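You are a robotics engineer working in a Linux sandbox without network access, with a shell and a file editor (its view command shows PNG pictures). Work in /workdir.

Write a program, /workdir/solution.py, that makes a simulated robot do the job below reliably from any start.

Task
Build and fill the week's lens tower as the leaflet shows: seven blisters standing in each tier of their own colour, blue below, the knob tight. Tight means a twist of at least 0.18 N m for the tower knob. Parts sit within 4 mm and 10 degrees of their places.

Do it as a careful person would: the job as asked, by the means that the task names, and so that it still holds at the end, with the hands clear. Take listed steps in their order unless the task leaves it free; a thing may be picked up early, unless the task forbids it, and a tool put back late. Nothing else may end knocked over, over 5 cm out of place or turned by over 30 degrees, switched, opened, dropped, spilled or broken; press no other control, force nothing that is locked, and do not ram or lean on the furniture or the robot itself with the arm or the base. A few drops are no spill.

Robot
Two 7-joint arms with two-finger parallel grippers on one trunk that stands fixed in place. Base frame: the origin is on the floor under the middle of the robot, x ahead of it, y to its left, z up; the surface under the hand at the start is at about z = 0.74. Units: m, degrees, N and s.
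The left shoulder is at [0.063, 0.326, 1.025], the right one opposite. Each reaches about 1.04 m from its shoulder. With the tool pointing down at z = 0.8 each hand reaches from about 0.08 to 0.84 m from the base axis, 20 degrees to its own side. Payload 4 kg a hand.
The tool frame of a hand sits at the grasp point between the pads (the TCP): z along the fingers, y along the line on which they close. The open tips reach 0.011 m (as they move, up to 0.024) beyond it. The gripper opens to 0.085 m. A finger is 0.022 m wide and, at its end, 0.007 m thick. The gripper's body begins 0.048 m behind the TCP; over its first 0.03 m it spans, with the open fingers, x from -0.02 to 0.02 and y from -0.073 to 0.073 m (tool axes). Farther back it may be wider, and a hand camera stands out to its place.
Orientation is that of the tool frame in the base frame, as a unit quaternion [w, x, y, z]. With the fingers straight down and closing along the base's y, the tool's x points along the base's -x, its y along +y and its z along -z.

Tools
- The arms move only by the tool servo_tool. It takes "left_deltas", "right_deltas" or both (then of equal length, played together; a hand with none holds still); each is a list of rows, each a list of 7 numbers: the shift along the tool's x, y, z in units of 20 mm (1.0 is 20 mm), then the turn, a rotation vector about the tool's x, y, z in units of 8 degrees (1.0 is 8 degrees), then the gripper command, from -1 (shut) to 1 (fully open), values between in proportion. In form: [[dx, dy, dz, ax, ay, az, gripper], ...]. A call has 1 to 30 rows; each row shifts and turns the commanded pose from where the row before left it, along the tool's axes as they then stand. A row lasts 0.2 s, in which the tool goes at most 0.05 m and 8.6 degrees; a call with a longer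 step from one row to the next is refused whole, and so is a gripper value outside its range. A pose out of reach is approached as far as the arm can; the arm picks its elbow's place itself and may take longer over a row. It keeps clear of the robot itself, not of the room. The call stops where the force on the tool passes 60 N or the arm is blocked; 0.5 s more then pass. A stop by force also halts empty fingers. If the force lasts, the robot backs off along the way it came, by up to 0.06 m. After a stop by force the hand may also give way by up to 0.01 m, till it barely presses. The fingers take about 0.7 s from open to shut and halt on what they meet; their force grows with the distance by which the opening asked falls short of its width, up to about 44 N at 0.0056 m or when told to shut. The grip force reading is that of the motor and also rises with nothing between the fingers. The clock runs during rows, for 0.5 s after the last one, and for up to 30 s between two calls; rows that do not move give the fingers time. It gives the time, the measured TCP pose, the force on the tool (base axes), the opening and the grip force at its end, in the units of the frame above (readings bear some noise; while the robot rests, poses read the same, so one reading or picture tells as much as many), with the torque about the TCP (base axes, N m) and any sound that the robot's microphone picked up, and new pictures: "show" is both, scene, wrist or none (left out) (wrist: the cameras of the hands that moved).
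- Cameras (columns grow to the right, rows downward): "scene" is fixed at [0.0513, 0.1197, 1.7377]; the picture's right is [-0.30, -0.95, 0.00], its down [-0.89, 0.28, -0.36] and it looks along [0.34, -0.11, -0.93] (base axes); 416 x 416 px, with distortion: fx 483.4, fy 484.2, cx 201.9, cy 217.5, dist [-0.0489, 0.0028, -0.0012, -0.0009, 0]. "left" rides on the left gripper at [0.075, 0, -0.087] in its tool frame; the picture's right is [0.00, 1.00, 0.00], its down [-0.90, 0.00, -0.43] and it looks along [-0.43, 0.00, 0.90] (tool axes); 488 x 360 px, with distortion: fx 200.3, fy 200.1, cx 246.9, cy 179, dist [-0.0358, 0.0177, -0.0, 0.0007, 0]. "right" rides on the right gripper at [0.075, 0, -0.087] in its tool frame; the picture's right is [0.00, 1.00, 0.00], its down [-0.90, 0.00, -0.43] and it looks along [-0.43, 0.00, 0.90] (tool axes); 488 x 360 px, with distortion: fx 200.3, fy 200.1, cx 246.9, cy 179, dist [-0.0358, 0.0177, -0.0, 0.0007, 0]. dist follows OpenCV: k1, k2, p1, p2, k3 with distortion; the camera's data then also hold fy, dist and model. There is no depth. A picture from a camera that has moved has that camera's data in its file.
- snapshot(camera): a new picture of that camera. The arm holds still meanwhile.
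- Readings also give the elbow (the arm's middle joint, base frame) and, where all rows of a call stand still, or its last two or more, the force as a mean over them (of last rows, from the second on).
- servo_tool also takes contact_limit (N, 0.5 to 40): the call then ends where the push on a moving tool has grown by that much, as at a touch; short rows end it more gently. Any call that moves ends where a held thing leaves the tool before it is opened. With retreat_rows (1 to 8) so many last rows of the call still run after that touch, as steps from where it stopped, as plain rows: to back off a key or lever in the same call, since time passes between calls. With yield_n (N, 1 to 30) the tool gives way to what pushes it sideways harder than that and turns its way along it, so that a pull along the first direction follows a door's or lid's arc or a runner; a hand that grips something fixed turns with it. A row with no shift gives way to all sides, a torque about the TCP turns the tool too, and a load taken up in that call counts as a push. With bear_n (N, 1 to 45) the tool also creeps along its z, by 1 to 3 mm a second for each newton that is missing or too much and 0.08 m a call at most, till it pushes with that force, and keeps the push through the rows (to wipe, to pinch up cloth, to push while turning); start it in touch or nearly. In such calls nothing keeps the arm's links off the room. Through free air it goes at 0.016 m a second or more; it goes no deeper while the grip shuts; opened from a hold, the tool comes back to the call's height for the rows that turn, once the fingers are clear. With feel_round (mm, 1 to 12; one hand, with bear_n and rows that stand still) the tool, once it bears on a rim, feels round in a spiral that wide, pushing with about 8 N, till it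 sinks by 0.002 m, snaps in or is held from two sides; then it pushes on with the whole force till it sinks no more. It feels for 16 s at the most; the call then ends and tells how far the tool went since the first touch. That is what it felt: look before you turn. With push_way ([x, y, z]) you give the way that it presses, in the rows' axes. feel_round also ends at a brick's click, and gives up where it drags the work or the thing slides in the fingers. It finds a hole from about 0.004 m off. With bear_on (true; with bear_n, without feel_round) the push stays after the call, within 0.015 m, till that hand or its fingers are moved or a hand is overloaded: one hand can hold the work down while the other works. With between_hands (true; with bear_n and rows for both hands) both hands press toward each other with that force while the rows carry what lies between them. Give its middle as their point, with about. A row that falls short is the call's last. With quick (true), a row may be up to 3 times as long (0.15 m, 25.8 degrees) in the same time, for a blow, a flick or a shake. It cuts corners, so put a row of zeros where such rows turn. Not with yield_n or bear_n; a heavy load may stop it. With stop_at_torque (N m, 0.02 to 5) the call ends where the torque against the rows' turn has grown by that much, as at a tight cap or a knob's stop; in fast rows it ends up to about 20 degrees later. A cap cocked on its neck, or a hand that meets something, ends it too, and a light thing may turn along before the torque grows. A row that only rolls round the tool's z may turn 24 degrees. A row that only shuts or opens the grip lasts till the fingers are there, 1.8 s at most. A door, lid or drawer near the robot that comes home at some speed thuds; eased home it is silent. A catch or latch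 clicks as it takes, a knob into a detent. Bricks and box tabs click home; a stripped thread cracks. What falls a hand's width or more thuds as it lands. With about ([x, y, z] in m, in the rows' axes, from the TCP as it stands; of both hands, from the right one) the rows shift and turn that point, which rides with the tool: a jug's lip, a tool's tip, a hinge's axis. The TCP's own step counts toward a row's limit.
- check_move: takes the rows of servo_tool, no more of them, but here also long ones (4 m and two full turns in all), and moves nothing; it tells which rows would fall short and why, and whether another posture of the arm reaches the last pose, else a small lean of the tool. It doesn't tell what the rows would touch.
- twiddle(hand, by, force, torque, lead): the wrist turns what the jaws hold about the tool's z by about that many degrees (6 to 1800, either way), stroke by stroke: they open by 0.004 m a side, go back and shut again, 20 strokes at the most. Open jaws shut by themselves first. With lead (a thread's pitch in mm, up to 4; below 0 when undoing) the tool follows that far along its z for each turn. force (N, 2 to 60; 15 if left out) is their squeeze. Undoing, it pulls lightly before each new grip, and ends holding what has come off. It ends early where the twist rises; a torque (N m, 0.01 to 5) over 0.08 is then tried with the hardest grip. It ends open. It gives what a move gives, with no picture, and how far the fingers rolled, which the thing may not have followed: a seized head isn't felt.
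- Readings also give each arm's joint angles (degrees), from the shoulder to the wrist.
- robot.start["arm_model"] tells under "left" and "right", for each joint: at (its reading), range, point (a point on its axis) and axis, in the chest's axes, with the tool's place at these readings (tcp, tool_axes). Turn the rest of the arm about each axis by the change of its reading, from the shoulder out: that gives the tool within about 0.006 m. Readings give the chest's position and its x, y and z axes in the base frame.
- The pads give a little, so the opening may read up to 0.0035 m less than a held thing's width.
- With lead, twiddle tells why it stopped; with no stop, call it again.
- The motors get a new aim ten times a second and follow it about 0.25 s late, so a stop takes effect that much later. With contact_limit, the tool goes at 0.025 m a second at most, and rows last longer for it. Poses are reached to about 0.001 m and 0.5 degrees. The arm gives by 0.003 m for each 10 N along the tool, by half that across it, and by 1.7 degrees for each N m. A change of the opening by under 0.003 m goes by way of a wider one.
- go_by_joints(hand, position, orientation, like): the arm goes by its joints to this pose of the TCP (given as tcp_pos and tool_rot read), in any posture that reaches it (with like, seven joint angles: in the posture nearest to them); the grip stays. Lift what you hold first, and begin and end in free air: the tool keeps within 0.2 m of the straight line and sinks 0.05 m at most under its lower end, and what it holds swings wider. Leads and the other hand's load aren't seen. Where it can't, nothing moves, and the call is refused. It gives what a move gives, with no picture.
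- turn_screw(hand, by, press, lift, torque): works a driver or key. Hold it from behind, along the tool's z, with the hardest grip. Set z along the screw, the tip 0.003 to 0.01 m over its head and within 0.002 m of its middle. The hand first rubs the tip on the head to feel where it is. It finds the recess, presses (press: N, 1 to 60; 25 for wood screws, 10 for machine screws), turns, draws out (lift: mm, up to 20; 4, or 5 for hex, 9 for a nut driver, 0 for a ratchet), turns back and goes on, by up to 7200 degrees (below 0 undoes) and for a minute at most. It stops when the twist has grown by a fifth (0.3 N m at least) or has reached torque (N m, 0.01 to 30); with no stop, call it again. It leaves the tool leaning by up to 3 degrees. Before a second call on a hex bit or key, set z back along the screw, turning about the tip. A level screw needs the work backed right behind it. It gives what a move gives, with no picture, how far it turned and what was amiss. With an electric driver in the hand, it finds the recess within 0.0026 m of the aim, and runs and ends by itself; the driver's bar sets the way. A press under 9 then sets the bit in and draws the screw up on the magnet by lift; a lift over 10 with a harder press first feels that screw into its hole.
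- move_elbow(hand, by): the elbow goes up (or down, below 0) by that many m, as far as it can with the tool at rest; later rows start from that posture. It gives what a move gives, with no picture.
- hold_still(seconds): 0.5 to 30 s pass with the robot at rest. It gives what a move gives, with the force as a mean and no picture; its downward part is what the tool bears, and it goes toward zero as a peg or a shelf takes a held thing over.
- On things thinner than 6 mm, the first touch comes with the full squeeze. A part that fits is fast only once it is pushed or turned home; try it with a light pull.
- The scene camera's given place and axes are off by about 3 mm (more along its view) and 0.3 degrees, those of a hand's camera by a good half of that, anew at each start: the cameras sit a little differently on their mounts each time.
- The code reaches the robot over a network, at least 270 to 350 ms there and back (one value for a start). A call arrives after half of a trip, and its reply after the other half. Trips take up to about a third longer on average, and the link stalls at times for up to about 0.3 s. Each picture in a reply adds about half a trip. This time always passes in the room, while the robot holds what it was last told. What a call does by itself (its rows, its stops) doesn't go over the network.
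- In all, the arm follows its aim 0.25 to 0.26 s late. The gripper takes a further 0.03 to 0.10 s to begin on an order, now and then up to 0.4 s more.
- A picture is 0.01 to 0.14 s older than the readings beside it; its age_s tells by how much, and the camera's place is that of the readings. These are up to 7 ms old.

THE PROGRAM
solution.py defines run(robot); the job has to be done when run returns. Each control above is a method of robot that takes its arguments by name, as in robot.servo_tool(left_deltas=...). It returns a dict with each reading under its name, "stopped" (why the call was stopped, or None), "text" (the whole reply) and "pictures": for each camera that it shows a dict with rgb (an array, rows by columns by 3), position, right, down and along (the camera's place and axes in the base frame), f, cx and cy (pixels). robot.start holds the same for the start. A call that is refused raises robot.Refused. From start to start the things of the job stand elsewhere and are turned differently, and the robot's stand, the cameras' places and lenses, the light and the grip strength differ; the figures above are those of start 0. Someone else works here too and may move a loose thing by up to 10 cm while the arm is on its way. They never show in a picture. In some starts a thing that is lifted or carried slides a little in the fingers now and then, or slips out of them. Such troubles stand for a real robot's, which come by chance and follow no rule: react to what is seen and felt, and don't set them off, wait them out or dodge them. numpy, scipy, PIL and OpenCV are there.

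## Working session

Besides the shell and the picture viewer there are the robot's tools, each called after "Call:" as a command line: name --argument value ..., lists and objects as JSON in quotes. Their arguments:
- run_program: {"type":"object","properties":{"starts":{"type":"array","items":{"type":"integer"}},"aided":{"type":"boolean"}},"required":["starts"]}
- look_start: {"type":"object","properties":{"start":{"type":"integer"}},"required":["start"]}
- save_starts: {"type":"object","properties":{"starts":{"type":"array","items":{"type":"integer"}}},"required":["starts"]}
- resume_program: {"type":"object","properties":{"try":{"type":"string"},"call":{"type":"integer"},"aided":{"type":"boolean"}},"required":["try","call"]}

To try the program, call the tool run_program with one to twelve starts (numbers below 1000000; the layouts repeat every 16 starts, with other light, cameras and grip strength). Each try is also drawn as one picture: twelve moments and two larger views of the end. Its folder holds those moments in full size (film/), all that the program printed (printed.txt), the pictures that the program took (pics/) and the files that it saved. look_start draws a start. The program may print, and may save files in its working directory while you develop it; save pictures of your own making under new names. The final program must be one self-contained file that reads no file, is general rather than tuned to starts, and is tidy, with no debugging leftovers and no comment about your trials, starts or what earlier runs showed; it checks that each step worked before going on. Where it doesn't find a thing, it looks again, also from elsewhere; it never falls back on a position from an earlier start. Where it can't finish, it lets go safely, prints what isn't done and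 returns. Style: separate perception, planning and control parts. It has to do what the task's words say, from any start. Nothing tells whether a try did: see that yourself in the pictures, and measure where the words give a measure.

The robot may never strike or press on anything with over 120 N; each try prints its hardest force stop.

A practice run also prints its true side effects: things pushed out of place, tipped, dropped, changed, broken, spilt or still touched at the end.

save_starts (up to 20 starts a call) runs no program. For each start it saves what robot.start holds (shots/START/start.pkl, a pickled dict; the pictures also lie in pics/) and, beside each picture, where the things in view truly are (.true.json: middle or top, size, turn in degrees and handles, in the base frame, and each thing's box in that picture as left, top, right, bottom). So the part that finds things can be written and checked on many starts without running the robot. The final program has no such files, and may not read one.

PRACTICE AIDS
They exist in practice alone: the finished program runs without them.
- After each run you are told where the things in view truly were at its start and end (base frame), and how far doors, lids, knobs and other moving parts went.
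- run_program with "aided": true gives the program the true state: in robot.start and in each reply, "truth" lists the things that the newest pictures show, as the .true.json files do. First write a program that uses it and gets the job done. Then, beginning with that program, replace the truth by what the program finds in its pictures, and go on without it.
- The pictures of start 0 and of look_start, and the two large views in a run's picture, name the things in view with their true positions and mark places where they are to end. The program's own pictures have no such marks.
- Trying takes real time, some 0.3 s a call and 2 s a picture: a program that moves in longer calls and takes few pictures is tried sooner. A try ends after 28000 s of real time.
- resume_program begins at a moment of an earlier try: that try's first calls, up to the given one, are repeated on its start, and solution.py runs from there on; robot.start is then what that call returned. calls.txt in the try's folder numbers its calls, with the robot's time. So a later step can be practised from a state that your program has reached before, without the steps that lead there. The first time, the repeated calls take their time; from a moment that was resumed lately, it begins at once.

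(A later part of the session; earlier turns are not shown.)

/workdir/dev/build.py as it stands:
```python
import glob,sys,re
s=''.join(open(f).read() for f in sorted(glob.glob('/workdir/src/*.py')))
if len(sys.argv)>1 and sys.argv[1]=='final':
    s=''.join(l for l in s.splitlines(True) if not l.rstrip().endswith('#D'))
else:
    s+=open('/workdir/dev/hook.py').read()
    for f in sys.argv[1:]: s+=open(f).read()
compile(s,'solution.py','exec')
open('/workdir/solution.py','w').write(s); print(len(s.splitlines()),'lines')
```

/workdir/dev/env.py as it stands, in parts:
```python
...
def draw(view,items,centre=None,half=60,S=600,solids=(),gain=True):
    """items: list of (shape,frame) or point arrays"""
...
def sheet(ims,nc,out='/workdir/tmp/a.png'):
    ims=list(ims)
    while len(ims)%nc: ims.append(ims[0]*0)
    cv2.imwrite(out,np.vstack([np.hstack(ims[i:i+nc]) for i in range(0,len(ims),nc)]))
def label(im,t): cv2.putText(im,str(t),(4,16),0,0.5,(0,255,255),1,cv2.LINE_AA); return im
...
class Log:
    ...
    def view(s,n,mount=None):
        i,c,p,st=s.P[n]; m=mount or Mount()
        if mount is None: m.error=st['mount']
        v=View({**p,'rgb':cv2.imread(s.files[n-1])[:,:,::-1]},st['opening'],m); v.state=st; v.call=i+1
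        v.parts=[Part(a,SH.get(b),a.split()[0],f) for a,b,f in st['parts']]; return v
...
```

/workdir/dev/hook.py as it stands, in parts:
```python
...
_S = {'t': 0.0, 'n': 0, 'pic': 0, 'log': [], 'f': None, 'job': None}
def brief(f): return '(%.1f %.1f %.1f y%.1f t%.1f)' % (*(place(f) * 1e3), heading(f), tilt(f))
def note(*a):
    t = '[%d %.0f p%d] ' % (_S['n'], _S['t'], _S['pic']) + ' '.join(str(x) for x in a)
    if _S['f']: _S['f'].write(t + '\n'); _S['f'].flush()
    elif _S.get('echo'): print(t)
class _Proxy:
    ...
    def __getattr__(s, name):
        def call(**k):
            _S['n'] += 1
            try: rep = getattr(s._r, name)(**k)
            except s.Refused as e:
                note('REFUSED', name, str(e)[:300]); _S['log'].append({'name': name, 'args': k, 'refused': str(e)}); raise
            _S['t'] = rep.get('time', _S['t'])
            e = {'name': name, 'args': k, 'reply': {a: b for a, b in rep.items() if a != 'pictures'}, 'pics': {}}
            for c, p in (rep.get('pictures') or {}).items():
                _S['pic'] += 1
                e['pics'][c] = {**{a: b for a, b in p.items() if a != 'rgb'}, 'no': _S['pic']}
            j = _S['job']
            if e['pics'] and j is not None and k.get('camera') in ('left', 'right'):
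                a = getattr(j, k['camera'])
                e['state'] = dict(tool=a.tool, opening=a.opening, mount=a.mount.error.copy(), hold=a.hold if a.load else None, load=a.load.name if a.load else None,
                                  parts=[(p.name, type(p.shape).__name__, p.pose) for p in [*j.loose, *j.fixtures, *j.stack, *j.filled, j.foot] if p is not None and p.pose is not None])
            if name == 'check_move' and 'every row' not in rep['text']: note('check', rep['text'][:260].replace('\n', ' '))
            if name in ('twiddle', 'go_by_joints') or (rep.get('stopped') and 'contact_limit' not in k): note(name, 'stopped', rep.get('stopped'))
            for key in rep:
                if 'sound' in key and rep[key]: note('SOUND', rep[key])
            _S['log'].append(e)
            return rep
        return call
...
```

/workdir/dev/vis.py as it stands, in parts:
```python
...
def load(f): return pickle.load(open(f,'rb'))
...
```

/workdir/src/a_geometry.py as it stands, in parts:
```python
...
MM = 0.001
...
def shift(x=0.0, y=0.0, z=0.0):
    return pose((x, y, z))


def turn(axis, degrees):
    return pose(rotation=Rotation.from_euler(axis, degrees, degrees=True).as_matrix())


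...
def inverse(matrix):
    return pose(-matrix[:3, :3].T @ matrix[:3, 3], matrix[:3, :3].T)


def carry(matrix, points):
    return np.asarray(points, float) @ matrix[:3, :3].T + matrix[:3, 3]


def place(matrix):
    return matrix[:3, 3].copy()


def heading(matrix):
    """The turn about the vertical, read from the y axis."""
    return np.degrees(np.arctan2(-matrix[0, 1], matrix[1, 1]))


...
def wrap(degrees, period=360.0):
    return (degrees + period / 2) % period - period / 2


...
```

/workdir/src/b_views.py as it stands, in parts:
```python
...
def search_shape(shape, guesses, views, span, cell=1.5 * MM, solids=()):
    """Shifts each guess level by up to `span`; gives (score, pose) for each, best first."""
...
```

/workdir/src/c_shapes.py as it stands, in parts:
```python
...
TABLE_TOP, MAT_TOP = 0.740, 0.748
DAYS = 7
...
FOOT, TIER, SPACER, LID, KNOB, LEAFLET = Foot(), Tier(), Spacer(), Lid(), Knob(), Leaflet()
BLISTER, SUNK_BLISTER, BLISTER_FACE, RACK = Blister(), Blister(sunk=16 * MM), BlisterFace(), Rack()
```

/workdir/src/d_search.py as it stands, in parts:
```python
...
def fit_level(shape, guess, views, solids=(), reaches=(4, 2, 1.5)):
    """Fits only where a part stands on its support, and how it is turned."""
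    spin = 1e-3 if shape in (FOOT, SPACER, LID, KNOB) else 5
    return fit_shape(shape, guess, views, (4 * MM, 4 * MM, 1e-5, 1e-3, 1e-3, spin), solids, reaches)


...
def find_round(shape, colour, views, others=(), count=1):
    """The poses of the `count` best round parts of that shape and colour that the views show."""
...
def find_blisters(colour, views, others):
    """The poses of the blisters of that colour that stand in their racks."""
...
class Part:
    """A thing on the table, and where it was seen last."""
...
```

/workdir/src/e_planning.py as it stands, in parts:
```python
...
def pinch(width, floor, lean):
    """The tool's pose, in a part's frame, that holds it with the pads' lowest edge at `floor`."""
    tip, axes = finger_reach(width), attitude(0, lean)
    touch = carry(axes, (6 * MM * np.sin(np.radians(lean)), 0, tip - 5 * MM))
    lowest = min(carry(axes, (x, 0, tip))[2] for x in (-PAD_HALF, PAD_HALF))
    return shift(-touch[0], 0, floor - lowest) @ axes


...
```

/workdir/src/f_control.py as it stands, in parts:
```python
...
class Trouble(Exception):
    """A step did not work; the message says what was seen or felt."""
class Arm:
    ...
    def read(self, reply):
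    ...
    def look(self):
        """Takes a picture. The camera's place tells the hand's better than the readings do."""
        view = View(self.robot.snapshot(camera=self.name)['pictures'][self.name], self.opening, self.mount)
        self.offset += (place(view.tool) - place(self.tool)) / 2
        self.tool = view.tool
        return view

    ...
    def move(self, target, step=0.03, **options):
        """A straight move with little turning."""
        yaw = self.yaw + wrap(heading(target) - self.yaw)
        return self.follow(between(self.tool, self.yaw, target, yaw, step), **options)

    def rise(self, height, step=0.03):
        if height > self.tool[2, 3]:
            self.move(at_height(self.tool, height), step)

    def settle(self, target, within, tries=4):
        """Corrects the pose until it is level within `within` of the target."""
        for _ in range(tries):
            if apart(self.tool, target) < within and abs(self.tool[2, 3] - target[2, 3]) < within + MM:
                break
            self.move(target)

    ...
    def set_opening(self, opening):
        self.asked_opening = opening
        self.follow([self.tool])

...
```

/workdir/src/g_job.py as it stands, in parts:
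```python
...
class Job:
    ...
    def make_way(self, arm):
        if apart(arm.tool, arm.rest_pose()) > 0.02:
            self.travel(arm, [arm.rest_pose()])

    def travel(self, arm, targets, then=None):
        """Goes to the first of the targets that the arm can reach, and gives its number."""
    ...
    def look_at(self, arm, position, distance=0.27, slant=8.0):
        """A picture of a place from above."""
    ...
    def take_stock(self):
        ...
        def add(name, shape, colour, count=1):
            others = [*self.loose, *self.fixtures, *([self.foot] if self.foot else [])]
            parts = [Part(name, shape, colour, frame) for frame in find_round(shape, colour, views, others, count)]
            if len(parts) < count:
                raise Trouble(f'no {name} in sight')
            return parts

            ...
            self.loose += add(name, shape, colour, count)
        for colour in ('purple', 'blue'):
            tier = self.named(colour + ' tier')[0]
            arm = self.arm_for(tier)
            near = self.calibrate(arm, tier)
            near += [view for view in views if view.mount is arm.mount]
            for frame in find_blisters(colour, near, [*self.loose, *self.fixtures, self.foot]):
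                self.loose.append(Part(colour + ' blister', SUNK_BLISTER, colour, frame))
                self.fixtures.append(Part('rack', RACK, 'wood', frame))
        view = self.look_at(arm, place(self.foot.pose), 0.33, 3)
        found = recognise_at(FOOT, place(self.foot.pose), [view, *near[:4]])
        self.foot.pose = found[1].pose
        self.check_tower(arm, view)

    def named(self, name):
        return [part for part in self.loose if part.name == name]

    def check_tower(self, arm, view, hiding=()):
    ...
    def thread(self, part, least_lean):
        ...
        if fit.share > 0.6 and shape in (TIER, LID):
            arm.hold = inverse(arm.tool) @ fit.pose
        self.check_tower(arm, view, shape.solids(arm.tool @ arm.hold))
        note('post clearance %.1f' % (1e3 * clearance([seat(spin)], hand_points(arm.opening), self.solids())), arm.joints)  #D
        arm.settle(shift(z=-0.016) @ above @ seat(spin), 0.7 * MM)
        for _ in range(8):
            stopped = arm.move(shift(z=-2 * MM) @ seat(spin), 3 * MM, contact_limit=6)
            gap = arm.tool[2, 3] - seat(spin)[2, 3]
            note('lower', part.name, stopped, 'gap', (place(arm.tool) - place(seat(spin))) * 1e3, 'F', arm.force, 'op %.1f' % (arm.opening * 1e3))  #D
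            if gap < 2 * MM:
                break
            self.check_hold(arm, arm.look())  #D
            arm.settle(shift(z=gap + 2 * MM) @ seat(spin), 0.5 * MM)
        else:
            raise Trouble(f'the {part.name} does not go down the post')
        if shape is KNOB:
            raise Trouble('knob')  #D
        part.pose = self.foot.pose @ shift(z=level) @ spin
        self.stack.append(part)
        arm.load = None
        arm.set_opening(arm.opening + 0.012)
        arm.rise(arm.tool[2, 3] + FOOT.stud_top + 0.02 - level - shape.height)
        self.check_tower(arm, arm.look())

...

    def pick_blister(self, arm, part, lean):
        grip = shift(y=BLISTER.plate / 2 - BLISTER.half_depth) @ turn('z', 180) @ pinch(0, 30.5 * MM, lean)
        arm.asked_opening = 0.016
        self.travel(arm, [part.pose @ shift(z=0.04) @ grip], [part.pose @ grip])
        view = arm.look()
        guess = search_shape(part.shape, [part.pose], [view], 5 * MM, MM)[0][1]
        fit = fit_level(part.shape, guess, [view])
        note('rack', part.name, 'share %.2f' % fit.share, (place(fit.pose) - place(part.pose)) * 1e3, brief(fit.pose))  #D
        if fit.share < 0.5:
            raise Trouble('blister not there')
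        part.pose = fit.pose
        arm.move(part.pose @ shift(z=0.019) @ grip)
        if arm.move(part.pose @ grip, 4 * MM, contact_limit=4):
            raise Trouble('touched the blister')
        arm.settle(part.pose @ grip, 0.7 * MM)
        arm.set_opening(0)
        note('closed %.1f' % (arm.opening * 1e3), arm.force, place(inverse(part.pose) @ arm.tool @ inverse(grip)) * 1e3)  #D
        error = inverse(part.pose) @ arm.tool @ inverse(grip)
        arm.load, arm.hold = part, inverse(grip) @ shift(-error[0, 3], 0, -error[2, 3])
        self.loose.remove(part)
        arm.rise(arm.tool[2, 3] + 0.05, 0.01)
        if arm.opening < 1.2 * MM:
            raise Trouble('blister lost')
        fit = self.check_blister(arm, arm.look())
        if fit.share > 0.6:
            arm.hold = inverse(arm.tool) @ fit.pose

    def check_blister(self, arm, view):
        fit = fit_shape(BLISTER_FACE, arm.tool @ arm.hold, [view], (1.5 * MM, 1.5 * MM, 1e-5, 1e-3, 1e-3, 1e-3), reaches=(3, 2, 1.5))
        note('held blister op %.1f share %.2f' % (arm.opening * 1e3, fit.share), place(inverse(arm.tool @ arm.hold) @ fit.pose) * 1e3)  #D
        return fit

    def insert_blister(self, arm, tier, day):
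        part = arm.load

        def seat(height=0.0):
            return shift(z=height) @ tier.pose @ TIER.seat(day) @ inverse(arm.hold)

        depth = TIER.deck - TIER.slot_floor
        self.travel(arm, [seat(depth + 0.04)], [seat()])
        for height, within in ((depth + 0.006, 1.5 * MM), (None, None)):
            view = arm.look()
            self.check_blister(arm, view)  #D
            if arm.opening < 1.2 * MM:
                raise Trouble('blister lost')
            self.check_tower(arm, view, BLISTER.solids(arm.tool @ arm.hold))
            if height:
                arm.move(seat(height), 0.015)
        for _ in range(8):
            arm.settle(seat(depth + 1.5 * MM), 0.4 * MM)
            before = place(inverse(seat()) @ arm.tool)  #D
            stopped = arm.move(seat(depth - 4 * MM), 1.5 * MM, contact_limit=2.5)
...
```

View /workdir/runs/010_start7/film.png

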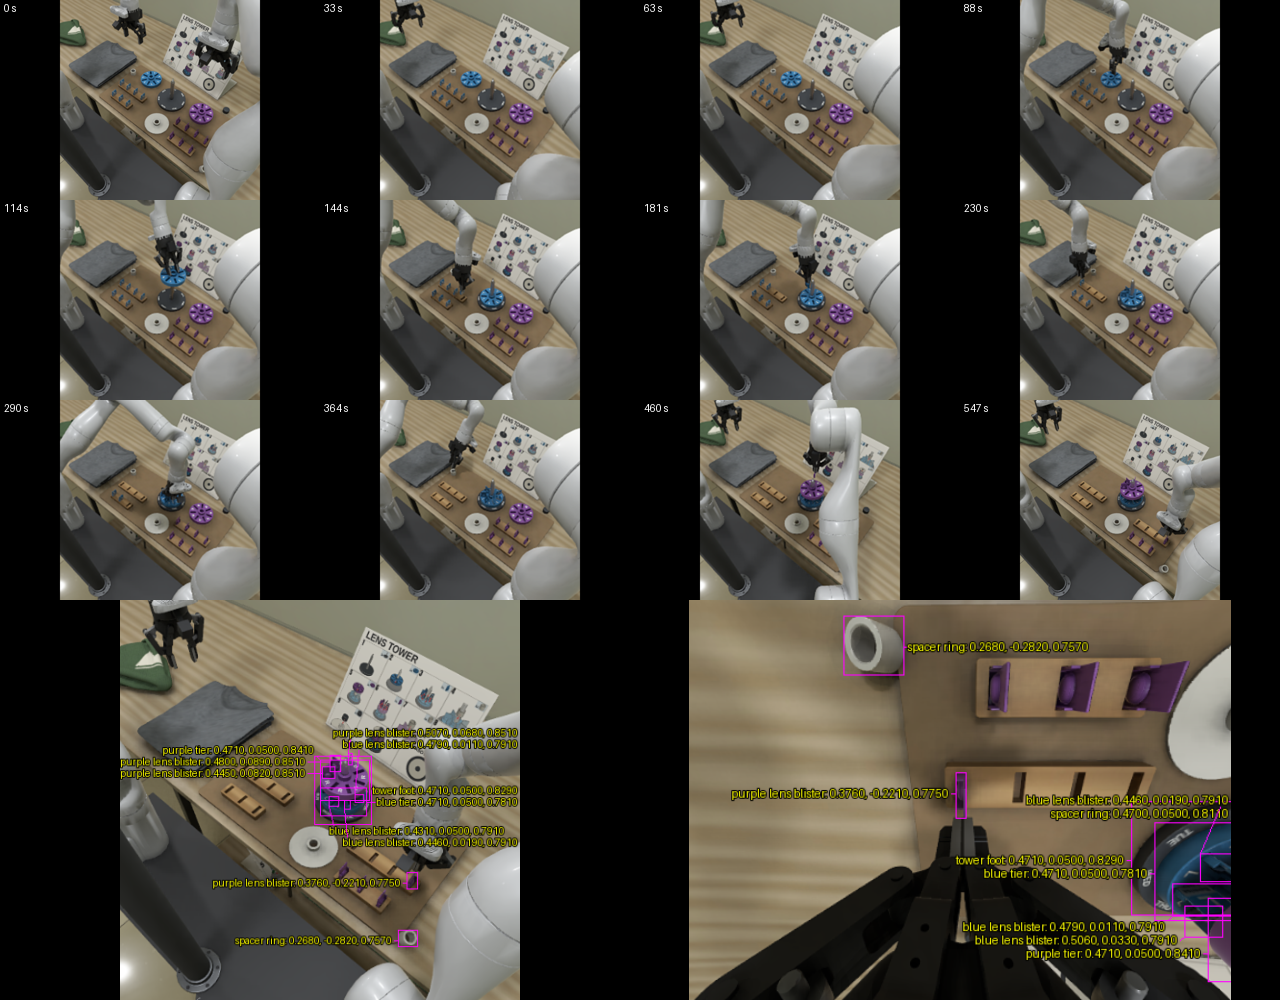

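```bash
cd /workdir; grep -E "engage|seated" runs/010_start0/notes.txt | cut -c1-120;  tail -28 runs/010_start0/notes.txt | grep -v engage | cut -c1-150; echo; grep -E "engage|seated|rack" runs/010_start2/notes.txt | cut -c1-120; grep "blister?" runs/010_start2/notes.txt
```

```text
[93 173 p22] engage 0 False from [-2.4  0.7] at [-0.3  0.3 11.6] F [-0.1  0.8 -0.7]
[94 175 p22] seated False [ 0.2 -0.9  0.6] F [-1.9  0.9  1.3]
[119 209 p27] engage 1 False from [-2.6  0. ] at [ 0.8  0.5 12.9] F [0.2 0.3 0. ]
[120 211 p27] seated True [ 0.6 -0.4  0.1] F [0.5 0.4 1. ]
[142 242 p32] engage 2 False from [-1.1 -0.7] at [ 0.1 -0.  12.8] F [ 0.3  1.7 -0.7]
[143 244 p32] seated False [0.  0.6 0.2] F [0.7 0.8 0.1]
[166 277 p37] engage 3 False from [-1.8  0.5] at [ 0.2  0.9 12.2] F [ 0.6 -0.3  0.3]
[167 278 p37] seated False [-0.3  1.   0.2] F [ 0.8  0.4 -0.8]
[189 313 p42] engage 4 True from [-2.  1.] at [-0.9  0.  15.5] F [ 0.1 -0.3 -0.2]
[195 321 p43] engage 4 True from [-1.9  0.1] at [ 0.7  0.2 11.6] F [-0.7  1.1  0.2]
[196 322 p43] seated False [0.4 0.4 1.6] F [-2.5 -0.4  0. ]
[218 357 p48] engage 5 False from [-2.1 -0.2] at [-1.  -0.3 12. ] F [-0.3 -0.2  0.8]
[219 359 p48] seated False [-1.1  0.2  0.8] F [ 0.6 -0.1  0.5]
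[240 392 p53] engage 6 True from [-2.6 -0.2] at [-0.   0.3 16. ] F [ 0.2  0.  -0.8]
[242 394 p54] engage 6 True from [-2.1 -0.2] at [ 0.3 -0.6 16.2] F [-0.6 -0.3  0.8]
[245 397 p55] engage 6 True from [-2.5 -0.3] at [-0.5  0.5 15.8] F [-0.5  0.7 -0.6]
[250 403 p56] engage 6 True from [-2.3 -0.1] at [ 1.1 -0.3 16.4] F [0.1 0.2 0.5]
[253 406 p57] engage 6 True from [-2.7 -0.2] at [-0.6 -0.1 15.9] F [-0.4  0.3  0.6]
[257 410 p58] engage 6 True from [-2.4 -0.1] at [ 0.1  0.3 16.4] F [-1.5 -0.3  0.3]
[263 417 p59] engage 6 True from [-2.  -0.3] at [-0.1 -0.2 16.4] F [-0.3  0.   0.6]
[269 423 p60] engage 6 True from [-1.4 -0.2] at [ 1.  -0.1 15.9] F [-0.1  0.1  0.2]
[196 322 p43] seated False [0.4 0.4 1.6] F [-2.5 -0.4  0. ]
[202 332 p45] rack blue blister share 1.00 [ 0.7  1.1 -0. ] (296.0 242.1 752.0 y0.5 t0.0)
[207 340 p45] closed 2.5 [ 0.6  0.6 -0.1] [ 0.1 -0.2 -0.7]
[209 342 p46] held blister op 2.5 share 0.59 [ 1.4  0.2 -0. ]
[212 349 p47] held blister op 2.5 share 0.59 [-0.5 -0.1 -0. ]
[212 349 p47] tower blue tier share 0.95 n 122 moved [ 0.6 -0.3 -0. ] 0.0
[214 352 p48] held blister op 2.5 share 0.16 [-0.   0.3 -0. ]
[214 352 p48] tower blue tier share 0.82 n 96 moved [-0.3 -0.  -0. ] 0.2
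[219 359 p48] seated False [-1.1  0.2  0.8] F [ 0.6 -0.1  0.5]
[225 369 p50] rack blue blister share 1.00 [1.5 0.5 0. ] (296.5 293.8 752.0 y-0.1 t0.0)
[230 376 p50] closed 2.6 [-0.1  0.3  0.1] [ 0.2 -0.   0. ]
[232 378 p51] held blister op 2.6 share 0.72 [-1.8 -0.1 -0. ]
[235 385 p52] held blister op 2.6 share 0.19 [-0.  -0.1 -0. ]
[235 385 p52] tower blue tier share 0.82 n 111 moved [ 0.2  0.3 -0. ] -0.3
[237 388 p53] held blister op 2.6 share 0.22 [0.1 1.4 0. ]
[237 388 p53] tower blue tier share 0.87 n 79 moved [ 0.3  0.1 -0. ] 0.2
[270 423 p61] end cpu 31

[75 141 p19] rack blue blister share 1.00 [0.7 0.7 0. ] (436.6 114.1 752.0 y0.7 t0.0)
[87 160 p22] engage 0 False from [-2.3 -0.3] at [ 0.5 -0.8 12.6] F [0.  0.4 0.1]
[88 162 p22] seated False [ 0.5 -0.2  0.5] F [0.9 0.3 0.1]
[94 170 p24] rack blue blister share 0.95 [0.4 0.3 0. ] (436.5 166.1 752.0 y0.7 t0.0)
[108 191 p27] engage 1 False from [-2.2  0. ] at [ 1.  -0.4 12.3] F [1.8 0.9 0.6]
[109 193 p27] seated False [ 0.8 -0.5  1.3] F [4.  0.5 0.6]
[115 200 p29] rack blue blister share 0.98 [0.1 0.6 0. ] (436.6 218.3 752.0 y0.8 t0.0)
[131 224 p32] engage 2 True from [-2.2  0.1] at [-1.2  0.  15.6] F [0.1 0.2 0.3]
[137 230 p33] engage 2 False from [-3.2  0.5] at [ 1.4 -0.7 11.5] F [1.2 0.7 0.3]
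[138 232 p33] seated False [ 1.4 -0.1  0.6] F [ 1.6  2.  -0.1]
[144 239 p35] rack blue blister share 1.00 [ 0.2 -0.2  0. ] (436.3 270.0 752.0 y1.3 t0.0)
[159 263 p38] engage 3 False from [-2.5  0.2] at [ 0.4 -0.2 11.7] F [ 0.2 -1.3  0.8]
[160 264 p38] seated False [0.2 0.8 0.4] F [ 0.2  0.3 -0.4]
[166 273 p40] rack blue blister share 0.97 [-0.4  0.7  0. ] (356.9 140.1 752.0 y0.8 t0.0)
[182 299 p43] engage 4 False from [-2.6 -0.8] at [-0.2  0.5 11.8] F [-0.2  1.8 -0.1]
[183 301 p43] seated False [ 0.2 -0.4  0.2] F [0.3 0.9 0.8]
[189 310 p45] rack blue blister share 1.00 [0.2 0.6 0. ] (356.5 191.9 752.0 y0.5 t0.0)
[205 336 p48] engage 5 False from [-2.8  0.2] at [-0.2  0.5 12.1] F [ 0.2 -0.5 -0.5]
[206 337 p48] seated False [ 0.4 -0.3 -0. ] F [0.  0.1 0.9]
[212 346 p50] rack blue blister share 0.39 [2.  3.7 0. ] (356.1 243.7 752.0 y-179.2 t0.0)
[30 51 p8] blister? purple score 0.62 share 0.94 (435.8 -116.0 752.0 y-179.1 t0.0)
[30 51 p8] blister? purple score 0.60 share 0.92 (435.2 -167.7 752.0 y-179.2 t0.0)
[30 51 p8] blister? purple score 0.58 share 0.74 (436.3 -221.2 752.0 y176.3 t0.0)
[30 51 p8] blister? purple score 0.68 share 0.77 (435.2 -271.4 752.0 y178.5 t0.0)
[30 51 p8] blister? purple score 0.56 share 0.86 (355.7 -142.4 752.0 y-178.8 t0.0)
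[30 51 p8] blister? purple score 0.53 share 0.87 (354.9 -193.7 752.0 y-177.3 t0.0)
[30 51 p8] blister? purple score 0.46 share 0.73 (353.6 -242.3 752.0 y0.6 t0.0)
[30 51 p8] blister? purple score 0.45 share 0.76 (353.9 -242.3 752.0 y2.7 t0.0)
[30 51 p8] blister? purple score 0.46 share 0.71 (353.6 -242.3 752.0 y0.6 t0.0)
[30 51 p8] blister? purple score 0.43 share 0.73 (353.8 -242.3 752.0 y2.4 t0.0)
[30 51 p8] blister? purple score 0.28 share 0.33 (445.4 -232.6 752.0 y172.1 t0.0)
[30 51 p8] blister? purple score 0.30 share 0.35 (458.9 -239.6 752.0 y118.2 t0.0)
[30 51 p8] blister? purple score 0.29 share 0.31 (419.5 -266.0 752.0 y-2.1 t0.0)
[30 51 p8] blister? purple score 0.39 share 0.47 (415.9 -262.2 752.0 y-49.2 t0.0)
[45 86 p12] blister? blue score 0.79 share 0.93 (435.9 113.4 752.0 y1.8 t0.0)
[45 86 p12] blister? blue score 0.76 share 0.83 (436.1 165.8 752.0 y1.2 t0.0)
[45 86 p12] blister? blue score 0.74 share 0.90 (436.5 217.7 752.0 y0.2 t0.0)
[45 86 p12] blister? blue score 0.70 share 0.91 (436.1 270.1 752.0 y-1.2 t0.0)
[45 86 p12] blister? blue score 0.72 share 0.96 (357.3 139.3 752.0 y1.2 t0.0)
[45 86 p12] blister? blue score 0.68 share 0.76 (356.4 191.3 752.0 y-0.7 t0.0)
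[45 86 p12] blister? blue score 0.58 share 0.78 (354.2 240.0 752.0 y-179.5 t0.0)
```

```bash
cd /workdir; cat > tmp/v1.py <<'E'
exec(open('/workdir/dev/env.py').read())
L=Log(sys.argv[1]); ims=[]
for n in map(int,sys.argv[2:]):
    v=L.view(n); st=v.state
    items=[(BLISTER_FACE,v.tool@st['hold'])] if st['hold'] is not None else [v.tool[:3,3]]
    c=carry(v.tool,(0.01,0,0.035))
    ims.append(label(draw(v,items,centre=c,half=32,S=400),n))
sheet(ims,3)
E
python tmp/v1.py 010_start0 46 47 48 51 52 53 54 55 56
```

```text
(no output)
```

View /workdir/tmp/a.png

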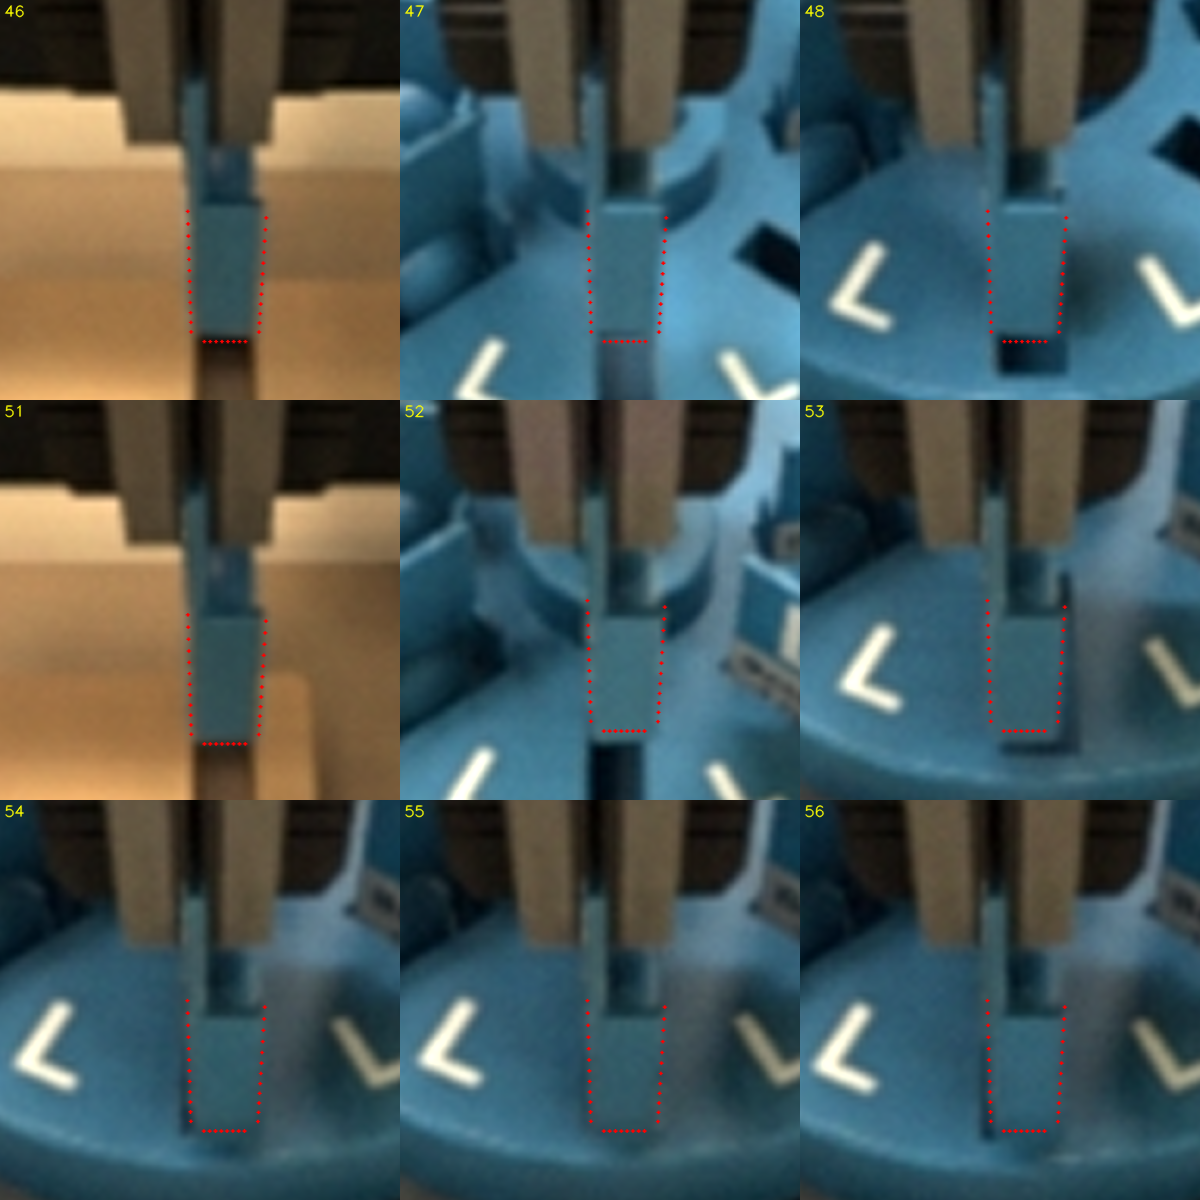

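```bash
cd /workdir; python - <<'E'
import json
d=json.load(open('shots/0/pics/000_left.true.json')) if __import__('os').path.exists('shots/0/pics/000_left.true.json') else None
print(str(d)[:900])
def sub(f,a,b,n=1):
    s=open(f).read(); assert s.count(a)>=1,(f,a); open(f,'w').write(s.replace(a,b) if n==0 else s.replace(a,b,n))
g='src/g_job.py'
s=open(g).read()
a=s.index('    def pick_blister'); b=s.index('    def insert_blister')
s=s[:a]+'''    def pick_blister(self, arm, part, lean):
        grip = shift(y=BLISTER.plate / 2 - BLISTER.half_depth) @ turn('z', 180) @ pinch(0, 30.5 * MM, lean)
        for _ in range(5):
            arm.asked_opening = 0.016
            self.travel(arm, [part.pose @ shift(z=0.04) @ grip], [part.pose @ grip])
            view = arm.look()
            guess = search_shape(part.shape, [part.pose, part.pose @ turn('z', 180)], [view], 7 * MM, MM)[0][1]
            fit = fit_level(part.shape, guess, [view])
            note('rack', part.name, 'share %.2f' % fit.share, (place(fit.pose) - place(part.pose)) * 1e3, brief(fit.pose))  #D
            if fit.share < 0.5:
                raise Trouble('blister not there')
            flipped = abs(wrap(heading(fit.pose) - heading(part.pose))) > 90
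            part.pose = fit.pose
            if flipped:
                continue
            arm.move(part.pose @ shift(z=0.019) @ grip)
            if arm.move(part.pose @ grip, 4 * MM, contact_limit=4):
                raise Trouble('touched the blister')
            arm.settle(part.pose @ grip, 0.7 * MM)
            arm.set_opening(0)
            note('closed %.1f' % (arm.opening * 1e3), arm.force, place(inverse(part.pose) @ arm.tool @ inverse(grip)) * 1e3)  #D
            error = inverse(part.pose) @ arm.tool @ inverse(grip)
            arm.load, arm.hold = part, inverse(grip) @ shift(-error[0, 3], 0, -error[2, 3])
            arm.rise(arm.tool[2, 3] + 0.05, 0.01)
            arm.look()  #D
            if arm.opening > 1.2 * MM:
                self.loose.remove(part)
                return
            arm.load = None
        raise Trouble('blister lost')

'''+s[b:]
s=s.replace("            self.check_blister(arm, view)  #D\n","")
s=s.replace("""            if len(parts) < count:
                raise Trouble(f'no {name} in sight')
""","""            for arm, x, y in product((self.right, self.left), (0.33, 0.55), (0.38, 0.15)):
                if len(parts) < count:
                    self.make_way(self.left if arm is self.right else self.right)
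                    views.append(self.look_at(arm, (x, arm.side * y, MAT_TOP), 0.33))
                    parts = [Part(name, shape, colour, frame) for frame in find_round(shape, colour, views, others, count)]
            if len(parts) < count:
                raise Trouble(f'no {name} in sight')
""")
s=s.replace("""                self.fixtures.append(Part('rack', RACK, 'wood', frame))
""","""                self.fixtures.append(Part('rack', RACK, 'wood', frame))
            for _ in range(3):
                if len(self.named(colour + ' blister')) < DAYS:
                    middle = np.mean([place(part.pose) for part in self.named(colour + ' blister')], 0)
                    near.append(self.look_at(arm, middle + (0.03 * _, 0.03 * arm.side * _, 0), 0.22))
                    self.loose = [part for part in self.loose if part.name != colour + ' blister']
                    for frame in find_blisters(colour, near, [*self.loose, *self.fixtures[:1], self.foot]):
                        self.loose.append(Part(colour + ' blister', SUNK_BLISTER, colour, frame))
""")
s=s.replace("""        if shape is KNOB:
            raise Trouble('knob')  #D
""","")
s=s.replace("""            if gap < 2 * MM:
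                break
""","""            if shape is KNOB:
                arm.look()  #D
                raise Trouble('knob')  #D
            if gap < 2 * MM:
                break
""")
open(g,'w').write(s)
h='dev/hook.py'
sub(h,"            _S['log'].append(e)\n","""            if e['pics'] and 'truth' in rep and e.get('state') and e['state']['load']:
                F = a.tool @ a.hold; sh = a.load.shape; mid = carry(F, (0, 0, sh.height / 2))
                T = [t for t in rep['truth'] if a.load.name.split()[-1] in t['name'] and 'middle' in t]
                if T:
                    t = min(T, key=lambda t: np.linalg.norm(np.array(t['middle']) - mid))
                    note('   TRUE hold', a.load.name, F[:3, :3].T @ (np.array(t['middle']) - mid) * 1e3, 'z %.0f' % (F[2, 3] * 1e3), {k: v for k, v in t.items() if k not in ('name', 'middle', 'box', 'handles')})
            _S['log'].append(e)
""")
sub(h,"note(name, 'stopped', rep.get('stopped'))","note(name, 'stopped', rep.get('stopped'), rep.get('left_tcp_pos'), rep.get('right_tcp_pos'))")
sub(h,"if name in ('twiddle', 'go_by_joints') or (rep.get('stopped') and 'contact_limit' not in k)","if name in ('twiddle',) or (rep.get('stopped') and ('contact_limit' not in k or 'left the' in rep['stopped']))")
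sub(g,"note('lower', part.name, stopped,","note('lower', part.name, bool(stopped),")
E
python - <<'E'
import pickle,glob
d=pickle.load(open(sorted(glob.glob('/workdir/runs/006_start0/*.pkl'))[0],'rb')); print(d['truth'][:3])
E
python dev/build.py
```

```text
{'time_s': 0.0, 'things': [{'name': 'tower foot', 'centre': [0.471, 0.05, 0.829], 'size': [0.148, 0.148, 0.162], 'yaw': -90.0, 'tilt': 0, 'foot_top_z': [0.748, 0.91], 'box': [55, 78, 174, 166]}, {'name': 'blue tier', 'centre': [0.494, 0.257, 0.765], 'size': [0.118, 0.118, 0.034], 'yaw': -38.0, 'tilt': 0, 'foot_top_z': [0.748, 0.782], 'box': [214, 102, 281, 170]}, {'name': 'spacer ring', 'centre': [0.247, 0.346, 0.761], 'size': [0.031, 0.029, 0.026], 'yaw': 165.0, 'tilt': 0, 'foot_top_z': [0.748, 0.774]}, {'name': 'blue lens blister', 'centre': [0.376, 0.165, 0.775], 'size': [0.028, 0.008, 0.046], 'yaw': 0.0, 'tilt': 0, 'foot_top_z': [0.752, 0.798], 'box': [176, 49, 191, 74]}, {'name': 'blue lens blister', 'centre': [0.376, 0.217, 0.775], 'size': [0.028, 0.008, 0.046], 'yaw': 0.0, 'tilt': 0, 'foot_top_z': [0.752, 0.798], 'box': [215, 49, 225, 73]}, {'name': 'blue lens blister', 'centre': 
[{'name': 'tower foot', 'centre': [0.471, 0.05, 0.829], 'size': [0.148, 0.148, 0.162], 'yaw': -90.0, 'tilt': 0, 'foot_top_z': [0.748, 0.91]}, {'name': 'blue tier', 'centre': [0.494, 0.257, 0.765], 'size': [0.118, 0.118, 0.034], 'yaw': -38.0, 'tilt': 0, 'foot_top_z': [0.748, 0.782]}, {'name': 'spacer ring', 'centre': [0.247, 0.346, 0.761], 'size': [0.031, 0.029, 0.026], 'yaw': 165.0, 'tilt': 0, 'foot_top_z': [0.748, 0.774]}]
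1461 lines
```

```bash
cd /workdir; sed -i "s/'middle'/'centre'/g; s/'centre', 'box', 'handles')/'centre', 'box', 'handles', 'size', 'foot_top_z')/" dev/hook.py; python dev/build.py
```

```text
1461 lines
```

Call:
run_program --starts '[0,2,7,11,4,5]' --aided true

```text
start 0: the program ran to its end; ended at 706 s after 438 calls; force stops 0; side effects: week purple4 is still touched; picture: runs/011_start0/film.png
truly, at the start (base frame, m): tower foot middle [0.471, 0.05, 0.829], turned -90.0 degrees; blue tier middle [0.494, 0.257, 0.765], turned -38.0 degrees; spacer ring middle [0.247, 0.346, 0.761], turned 165.0 degrees; blue lens blister middle [0.376, 0.165, 0.775], turned 0.0 degrees; blue lens blister middle [0.376, 0.217, 0.775], turned 0.0 degrees; blue lens blister middle [0.376, 0.269, 0.775], turned 0.0 degrees; blue lens blister middle [0.376, 0.321, 0.775], turned 0.0 degrees; blue lens blister middle [0.296, 0.191, 0.775], turned 0.0 degrees; blue lens blister middle [0.296, 0.243, 0.775], turned 0.0 degrees; blue lens blister middle [0.296, 0.295, 0.775], turned 0.0 degrees; purple tier middle [0.496, -0.118, 0.765], turned -90.0 degrees; spacer ring middle [0.314, -0.308, 0.753], turned -132.0 degrees; purple lens blister middle [0.376, -0.065, 0.775], turned -180.0 degrees; purple lens blister middle [0.376, -0.117, 0.775], turned -180.0 degrees; purple lens blister middle [0.376, -0.169, 0.775], turned -180.0 degrees; purple lens blister middle [0.376, -0.221, 0.775], turned -180.0 degrees
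truly, at the end (base frame, m): tower foot middle [0.471, 0.051, 0.829], turned -90.0 degrees; blue tier middle [0.471, 0.05, 0.781], turned -90.0 degrees; spacer ring middle [0.471, 0.051, 0.811], turned 128.0 degrees; blue lens blister middle [0.507, 0.033, 0.791], turned -26.0 degrees; blue lens blister middle [0.507, 0.067, 0.791], turned 26.0 degrees; blue lens blister middle [0.481, 0.089, 0.791], turned 77.0 degrees; blue lens blister middle [0.446, 0.082, 0.791], turned 130.0 degrees; blue lens blister middle [0.431, 0.051, 0.791], turned 179.0 degrees; blue lens blister middle [0.446, 0.019, 0.791], turned -129.0 degrees; blue lens blister middle [0.48, 0.011, 0.791], turned -77.0 degrees; purple tier middle [0.471, 0.051, 0.841], turned -92.0 degrees; spacer ring middle [0.314, -0.308, 0.753], turned -132.0 degrees; purple lens blister middle [0.507, 0.066, 0.851], turned 24.0 degrees; purple lens blister middle [0.481, 0.089, 0.851], turned 76.0 degrees; purple lens blister middle [0.447, 0.082, 0.851], turned 128.0 degrees; purple lens blister middle [0.432, 0.052, 0.851], turned -180.0 degrees
Not done: the tower is not where it was

start 2: the program ran to its end; ended at 772 s after 488 calls; force stops 0; side effects: week purple6 is still touched; picture: runs/011_start2/film.png
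truly, at the start (base frame, m): tower foot middle [0.531, 0.0, 0.829], turned -90.0 degrees; blue tier middle [0.567, 0.184, 0.765], turned 94.0 degrees; spacer ring middle [0.59, 0.28, 0.761], turned -90.0 degrees; blue lens blister middle [0.435, 0.115, 0.775], turned 0.0 degrees; blue lens blister middle [0.435, 0.167, 0.775], turned 0.0 degrees; blue lens blister middle [0.435, 0.219, 0.775], turned 0.0 degrees; blue lens blister middle [0.435, 0.271, 0.775], turned 0.0 degrees; blue lens blister middle [0.355, 0.141, 0.775], turned 0.0 degrees; blue lens blister middle [0.355, 0.193, 0.775], turned 0.0 degrees; blue lens blister middle [0.355, 0.245, 0.775], turned 0.0 degrees; purple tier middle [0.596, -0.36, 0.762], turned -107.0 degrees; spacer ring middle [0.399, -0.333, 0.757], turned 56.0 degrees; purple lens blister middle [0.436, -0.115, 0.775], turned -180.0 degrees; purple lens blister middle [0.436, -0.167, 0.775], turned -180.0 degrees; purple lens blister middle [0.436, -0.219, 0.775], turned -180.0 degrees; purple lens blister middle [0.436, -0.271, 0.775], turned -180.0 degrees
truly, at the end (base frame, m): tower foot middle [0.531, 0.0, 0.829], turned -90.0 degrees; blue tier middle [0.53, 0.0, 0.781], turned 64.0 degrees; spacer ring middle [0.53, 0.0, 0.811], turned -115.0 degrees; blue lens blister middle [0.567, -0.017, 0.791], turned -26.0 degrees; blue lens blister middle [0.567, 0.017, 0.791], turned 25.0 degrees; blue lens blister middle [0.506, 0.032, 0.791], turned 128.0 degrees; blue lens blister middle [0.49, 0.001, 0.791], turned 180.0 degrees; blue lens blister middle [0.505, -0.03, 0.791], turned -129.0 degrees; blue lens blister middle [0.539, -0.039, 0.791], turned -78.0 degrees; purple tier middle [0.531, 0.0, 0.841], turned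 -90.0 degrees; spacer ring middle [0.399, -0.333, 0.757], turned 56.0 degrees; purple lens blister middle [0.567, 0.018, 0.851], turned 27.0 degrees; purple lens blister middle [0.54, 0.039, 0.851], turned 78.0 degrees; purple lens blister middle [0.506, -0.031, 0.851], turned -128.0 degrees; purple lens blister middle [0.539, -0.039, 0.851], turned -77.0 degrees; purple lens blister middle [0.567, -0.013, 0.867], turned -20.0 degrees
Not done: the blister does not go into its slot

start 7: the program ran to its end; ended at 210 s after 124 calls; force stops 0; side effects: none; picture: runs/011_start7/film.png
truly, at the start (base frame, m): tower foot middle [0.471, 0.05, 0.829], turned -90.0 degrees; blue tier middle [0.511, 0.227, 0.765], turned -70.0 degrees; spacer ring middle [0.484, 0.343, 0.761], turned 141.0 degrees; blue lens blister middle [0.376, 0.165, 0.775], turned 0.0 degrees; blue lens blister middle [0.376, 0.217, 0.775], turned 0.0 degrees; blue lens blister middle [0.376, 0.269, 0.775], turned 0.0 degrees; blue lens blister middle [0.376, 0.321, 0.775], turned 0.0 degrees; blue lens blister middle [0.296, 0.191, 0.775], turned 0.0 degrees; blue lens blister middle [0.296, 0.243, 0.775], turned 0.0 degrees; blue lens blister middle [0.296, 0.295, 0.775], turned 0.0 degrees; purple tier middle [0.496, -0.118, 0.765], turned -90.0 degrees; spacer ring middle [0.268, -0.282, 0.757], turned -19.0 degrees; purple lens blister middle [0.376, -0.065, 0.775], turned 180.0 degrees; purple lens blister middle [0.376, -0.117, 0.775], turned 180.0 degrees; purple lens blister middle [0.376, -0.169, 0.775], turned 180.0 degrees; purple lens blister middle [0.376, -0.221, 0.775], turned 180.0 degrees
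truly, at the end (base frame, m): tower foot middle [0.471, 0.05, 0.829], turned -90.0 degrees; blue tier middle [0.471, 0.051, 0.781], turned -89.0 degrees; spacer ring middle [0.484, 0.343, 0.761], turned 141.0 degrees; blue lens blister middle [0.48, 0.09, 0.791], turned 78.0 degrees; blue lens blister middle [0.409, 0.172, 0.771], turned 68.0 degrees; blue lens blister middle [0.376, 0.321, 0.775], turned 0.0 degrees; blue lens blister middle [0.296, 0.191, 0.775], turned 0.0 degrees; blue lens blister middle [0.296, 0.243, 0.775], turned 0.0 degrees; blue lens blister middle [0.296, 0.295, 0.775], turned 0.0 degrees; purple tier middle [0.496, -0.118, 0.765], turned -90.0 degrees; spacer ring middle [0.268, -0.282, 0.757], turned -19.0 degrees; purple lens blister middle [0.376, -0.065, 0.775], turned -180.0 degrees; purple lens blister middle [0.376, -0.117, 0.775], turned -180.0 degrees; purple lens blister middle [0.376, -0.169, 0.775], turned -180.0 degrees; purple lens blister middle [0.376, -0.221, 0.775], turned -180.0 degrees; purple lens blister middle [0.296, -0.091, 0.775], turned -180.0 degrees
Not done: the left arm did not arrive (stopped in row 21 (left hand): the held thing left the tool; the commanded pose is now the measured one)

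start 11: the program ran to its end; ended at 129 s after 65 calls; force stops 0; side effects: none; picture: runs/011_start11/film.png
truly, at the start (base frame, m): tower foot middle [0.594, -0.054, 0.829], turned 13.0 degrees; blue tier middle [0.596, 0.118, 0.765], turned -90.0 degrees; spacer ring middle [0.656, 0.216, 0.761], turned -172.0 degrees; blue lens blister middle [0.476, 0.065, 0.775], turned 0.0 degrees; blue lens blister middle [0.476, 0.117, 0.775], turned 0.0 degrees; blue lens blister middle [0.476, 0.169, 0.775], turned 0.0 degrees; blue lens blister middle [0.476, 0.221, 0.775], turned 0.0 degrees; blue lens blister middle [0.396, 0.091, 0.775], turned 0.0 degrees; blue lens blister middle [0.396, 0.143, 0.775], turned 0.0 degrees; blue lens blister middle [0.396, 0.195, 0.775], turned 0.0 degrees; purple tier middle [0.685, -0.375, 0.763], turned -156.0 degrees; spacer ring middle [0.384, -0.408, 0.753], turned -123.0 degrees; purple lens blister middle [0.476, -0.165, 0.775], turned -180.0 degrees; purple lens blister middle [0.476, -0.217, 0.775], turned -180.0 degrees; purple lens blister middle [0.476, -0.269, 0.775], turned -180.0 degrees; purple lens blister middle [0.476, -0.321, 0.775], turned -180.0 degrees
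truly, at the end (base frame, m): tower foot middle [0.594, -0.054, 0.829], turned 13.0 degrees; blue tier middle [0.593, 0.115, 0.765], turned -89.0 degrees; spacer ring middle [0.656, 0.216, 0.761], turned -172.0 degrees; blue lens blister middle [0.476, 0.065, 0.775], turned 0.0 degrees; blue lens blister middle [0.476, 0.117, 0.775], turned 0.0 degrees; blue lens blister middle [0.476, 0.169, 0.775], turned 0.0 degrees; blue lens blister middle [0.476, 0.221, 0.775], turned 0.0 degrees; blue lens blister middle [0.396, 0.091, 0.775], turned 0.0 degrees; blue lens blister middle [0.396, 0.143, 0.775], turned 0.0 degrees; blue lens blister middle [0.396, 0.195, 0.775], turned 0.0 degrees; purple tier middle [0.685, -0.375, 0.763], turned -156.0 degrees; spacer ring middle [0.384, -0.408, 0.753], turned -123.0 degrees; purple lens blister middle [0.476, -0.165, 0.775], turned -180.0 degrees; purple lens blister middle [0.476, -0.217, 0.775], turned -180.0 degrees; purple lens blister middle [0.476, -0.269, 0.775], turned -180.0 degrees; purple lens blister middle [0.476, -0.321, 0.775], turned -180.0 degrees
Not done: the left arm did not arrive (stopped in row 1 (left hand): the held thing left the tool; the commanded pose is now the measured one)

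start 4: the program ran to its end; ended at 115 s after 61 calls; force stops 0; side effects: none; picture: runs/011_start4/film.png
truly, at the start (base frame, m): tower foot middle [0.471, 0.05, 0.829], turned -90.0 degrees; blue tier middle [0.496, 0.218, 0.765], turned -90.0 degrees; spacer ring middle [0.557, 0.332, 0.761], turned -113.0 degrees; blue lens blister middle [0.376, 0.165, 0.775], turned 0.0 degrees; blue lens blister middle [0.376, 0.217, 0.775], turned 0.0 degrees; blue lens blister middle [0.376, 0.269, 0.775], turned 0.0 degrees; blue lens blister middle [0.376, 0.321, 0.775], turned 0.0 degrees; blue lens blister middle [0.296, 0.191, 0.775], turned 0.0 degrees; blue lens blister middle [0.296, 0.243, 0.775], turned 0.0 degrees; blue lens blister middle [0.296, 0.295, 0.775], turned 0.0 degrees; purple tier middle [0.496, -0.118, 0.765], turned -90.0 degrees; spacer ring middle [0.276, -0.282, 0.757], turned -147.0 degrees; purple lens blister middle [0.376, -0.065, 0.775], turned -180.0 degrees; purple lens blister middle [0.376, -0.117, 0.775], turned -180.0 degrees; purple lens blister middle [0.376, -0.169, 0.775], turned -180.0 degrees; purple lens blister middle [0.376, -0.221, 0.775], turned -180.0 degrees
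truly, at the end (base frame, m): tower foot middle [0.471, 0.05, 0.829], turned -90.0 degrees; blue tier middle [0.495, 0.216, 0.765], turned -90.0 degrees; blue lens blister middle [0.376, 0.165, 0.775], turned 0.0 degrees; blue lens blister middle [0.376, 0.217, 0.775], turned 0.0 degrees; blue lens blister middle [0.376, 0.269, 0.775], turned 0.0 degrees; blue lens blister middle [0.296, 0.191, 0.775], turned 0.0 degrees; purple tier middle [0.496, -0.118, 0.765], turned -90.0 degrees; spacer ring middle [0.276, -0.282, 0.757], turned -147.0 degrees; purple lens blister middle [0.376, -0.065, 0.775], turned -180.0 degrees; purple lens blister middle [0.376, -0.169, 0.775], turned -180.0 degrees; purple lens blister middle [0.376, -0.221, 0.775], turned -180.0 degrees; purple lens blister middle [0.296, -0.091, 0.775], turned -180.0 degrees; purple lens blister middle [0.296, -0.143, 0.775], turned -180.0 degrees; purple lens blister middle [0.296, -0.195, 0.775], turned -180.0 degrees; dust cover middle [0.286, 0.059, 0.756], turned 83.0 degrees; tower knob middle [0.288, -0.045, 0.758], turned -27.0 degrees
Not done: the left arm did not arrive (stopped in row 10 (left hand): the held thing left the tool; the commanded pose is now the measured one)

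start 5: the program ran to its end; ended at 740 s after 472 calls; force stops 0; side effects: week purple6 is still touched; picture: runs/011_start5/film.png
truly, at the start (base frame, m): tower foot middle [0.521, 0.0, 0.829], turned -90.0 degrees; blue tier middle [0.546, 0.168, 0.765], turned -90.0 degrees; spacer ring middle [0.51, 0.279, 0.761], turned -122.0 degrees; blue lens blister middle [0.426, 0.115, 0.775], turned 0.0 degrees; blue lens blister middle [0.426, 0.167, 0.775], turned 0.0 degrees; blue lens blister middle [0.426, 0.219, 0.775], turned 0.0 degrees; blue lens blister middle [0.426, 0.271, 0.775], turned 0.0 degrees; blue lens blister middle [0.346, 0.141, 0.775], turned 0.0 degrees; blue lens blister middle [0.346, 0.193, 0.775], turned 0.0 degrees; blue lens blister middle [0.346, 0.245, 0.775], turned 0.0 degrees; purple tier middle [0.548, -0.25, 0.765], turned -90.0 degrees; spacer ring middle [0.423, -0.35, 0.753], turned -97.0 degrees; purple lens blister middle [0.426, -0.115, 0.775], turned -180.0 degrees; purple lens blister middle [0.426, -0.167, 0.775], turned -180.0 degrees; purple lens blister middle [0.426, -0.219, 0.775], turned -180.0 degrees; purple lens blister middle [0.426, -0.271, 0.775], turned -180.0 degrees
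truly, at the end (base frame, m): tower foot middle [0.521, 0.001, 0.829], turned -90.0 degrees; blue tier middle [0.521, 0.001, 0.781], turned -90.0 degrees; spacer ring middle [0.521, 0.001, 0.811], turned -58.0 degrees; blue lens blister middle [0.557, 0.018, 0.791], turned 26.0 degrees; blue lens blister middle [0.53, 0.04, 0.791], turned 78.0 degrees; blue lens blister middle [0.495, 0.032, 0.791], turned 128.0 degrees; blue lens blister middle [0.48, 0.001, 0.791], turned -179.0 degrees; blue lens blister middle [0.496, -0.03, 0.791], turned -128.0 degrees; blue lens blister middle [0.53, -0.038, 0.791], turned -77.0 degrees; blue lens blister middle [0.556, -0.016, 0.791], turned -26.0 degrees; purple tier middle [0.521, 0.001, 0.841], turned -90.0 degrees; spacer ring middle [0.423, -0.35, 0.753], turned -97.0 degrees; purple lens blister middle [0.557, 0.018, 0.851], turned 26.0 degrees; purple lens blister middle [0.53, 0.039, 0.851], turned 78.0 degrees; purple lens blister middle [0.497, 0.032, 0.851], turned 129.0 degrees; purple lens blister middle [0.481, 0.0, 0.851], turned 180.0 degrees
Not done: the blister does not go into its slot
```

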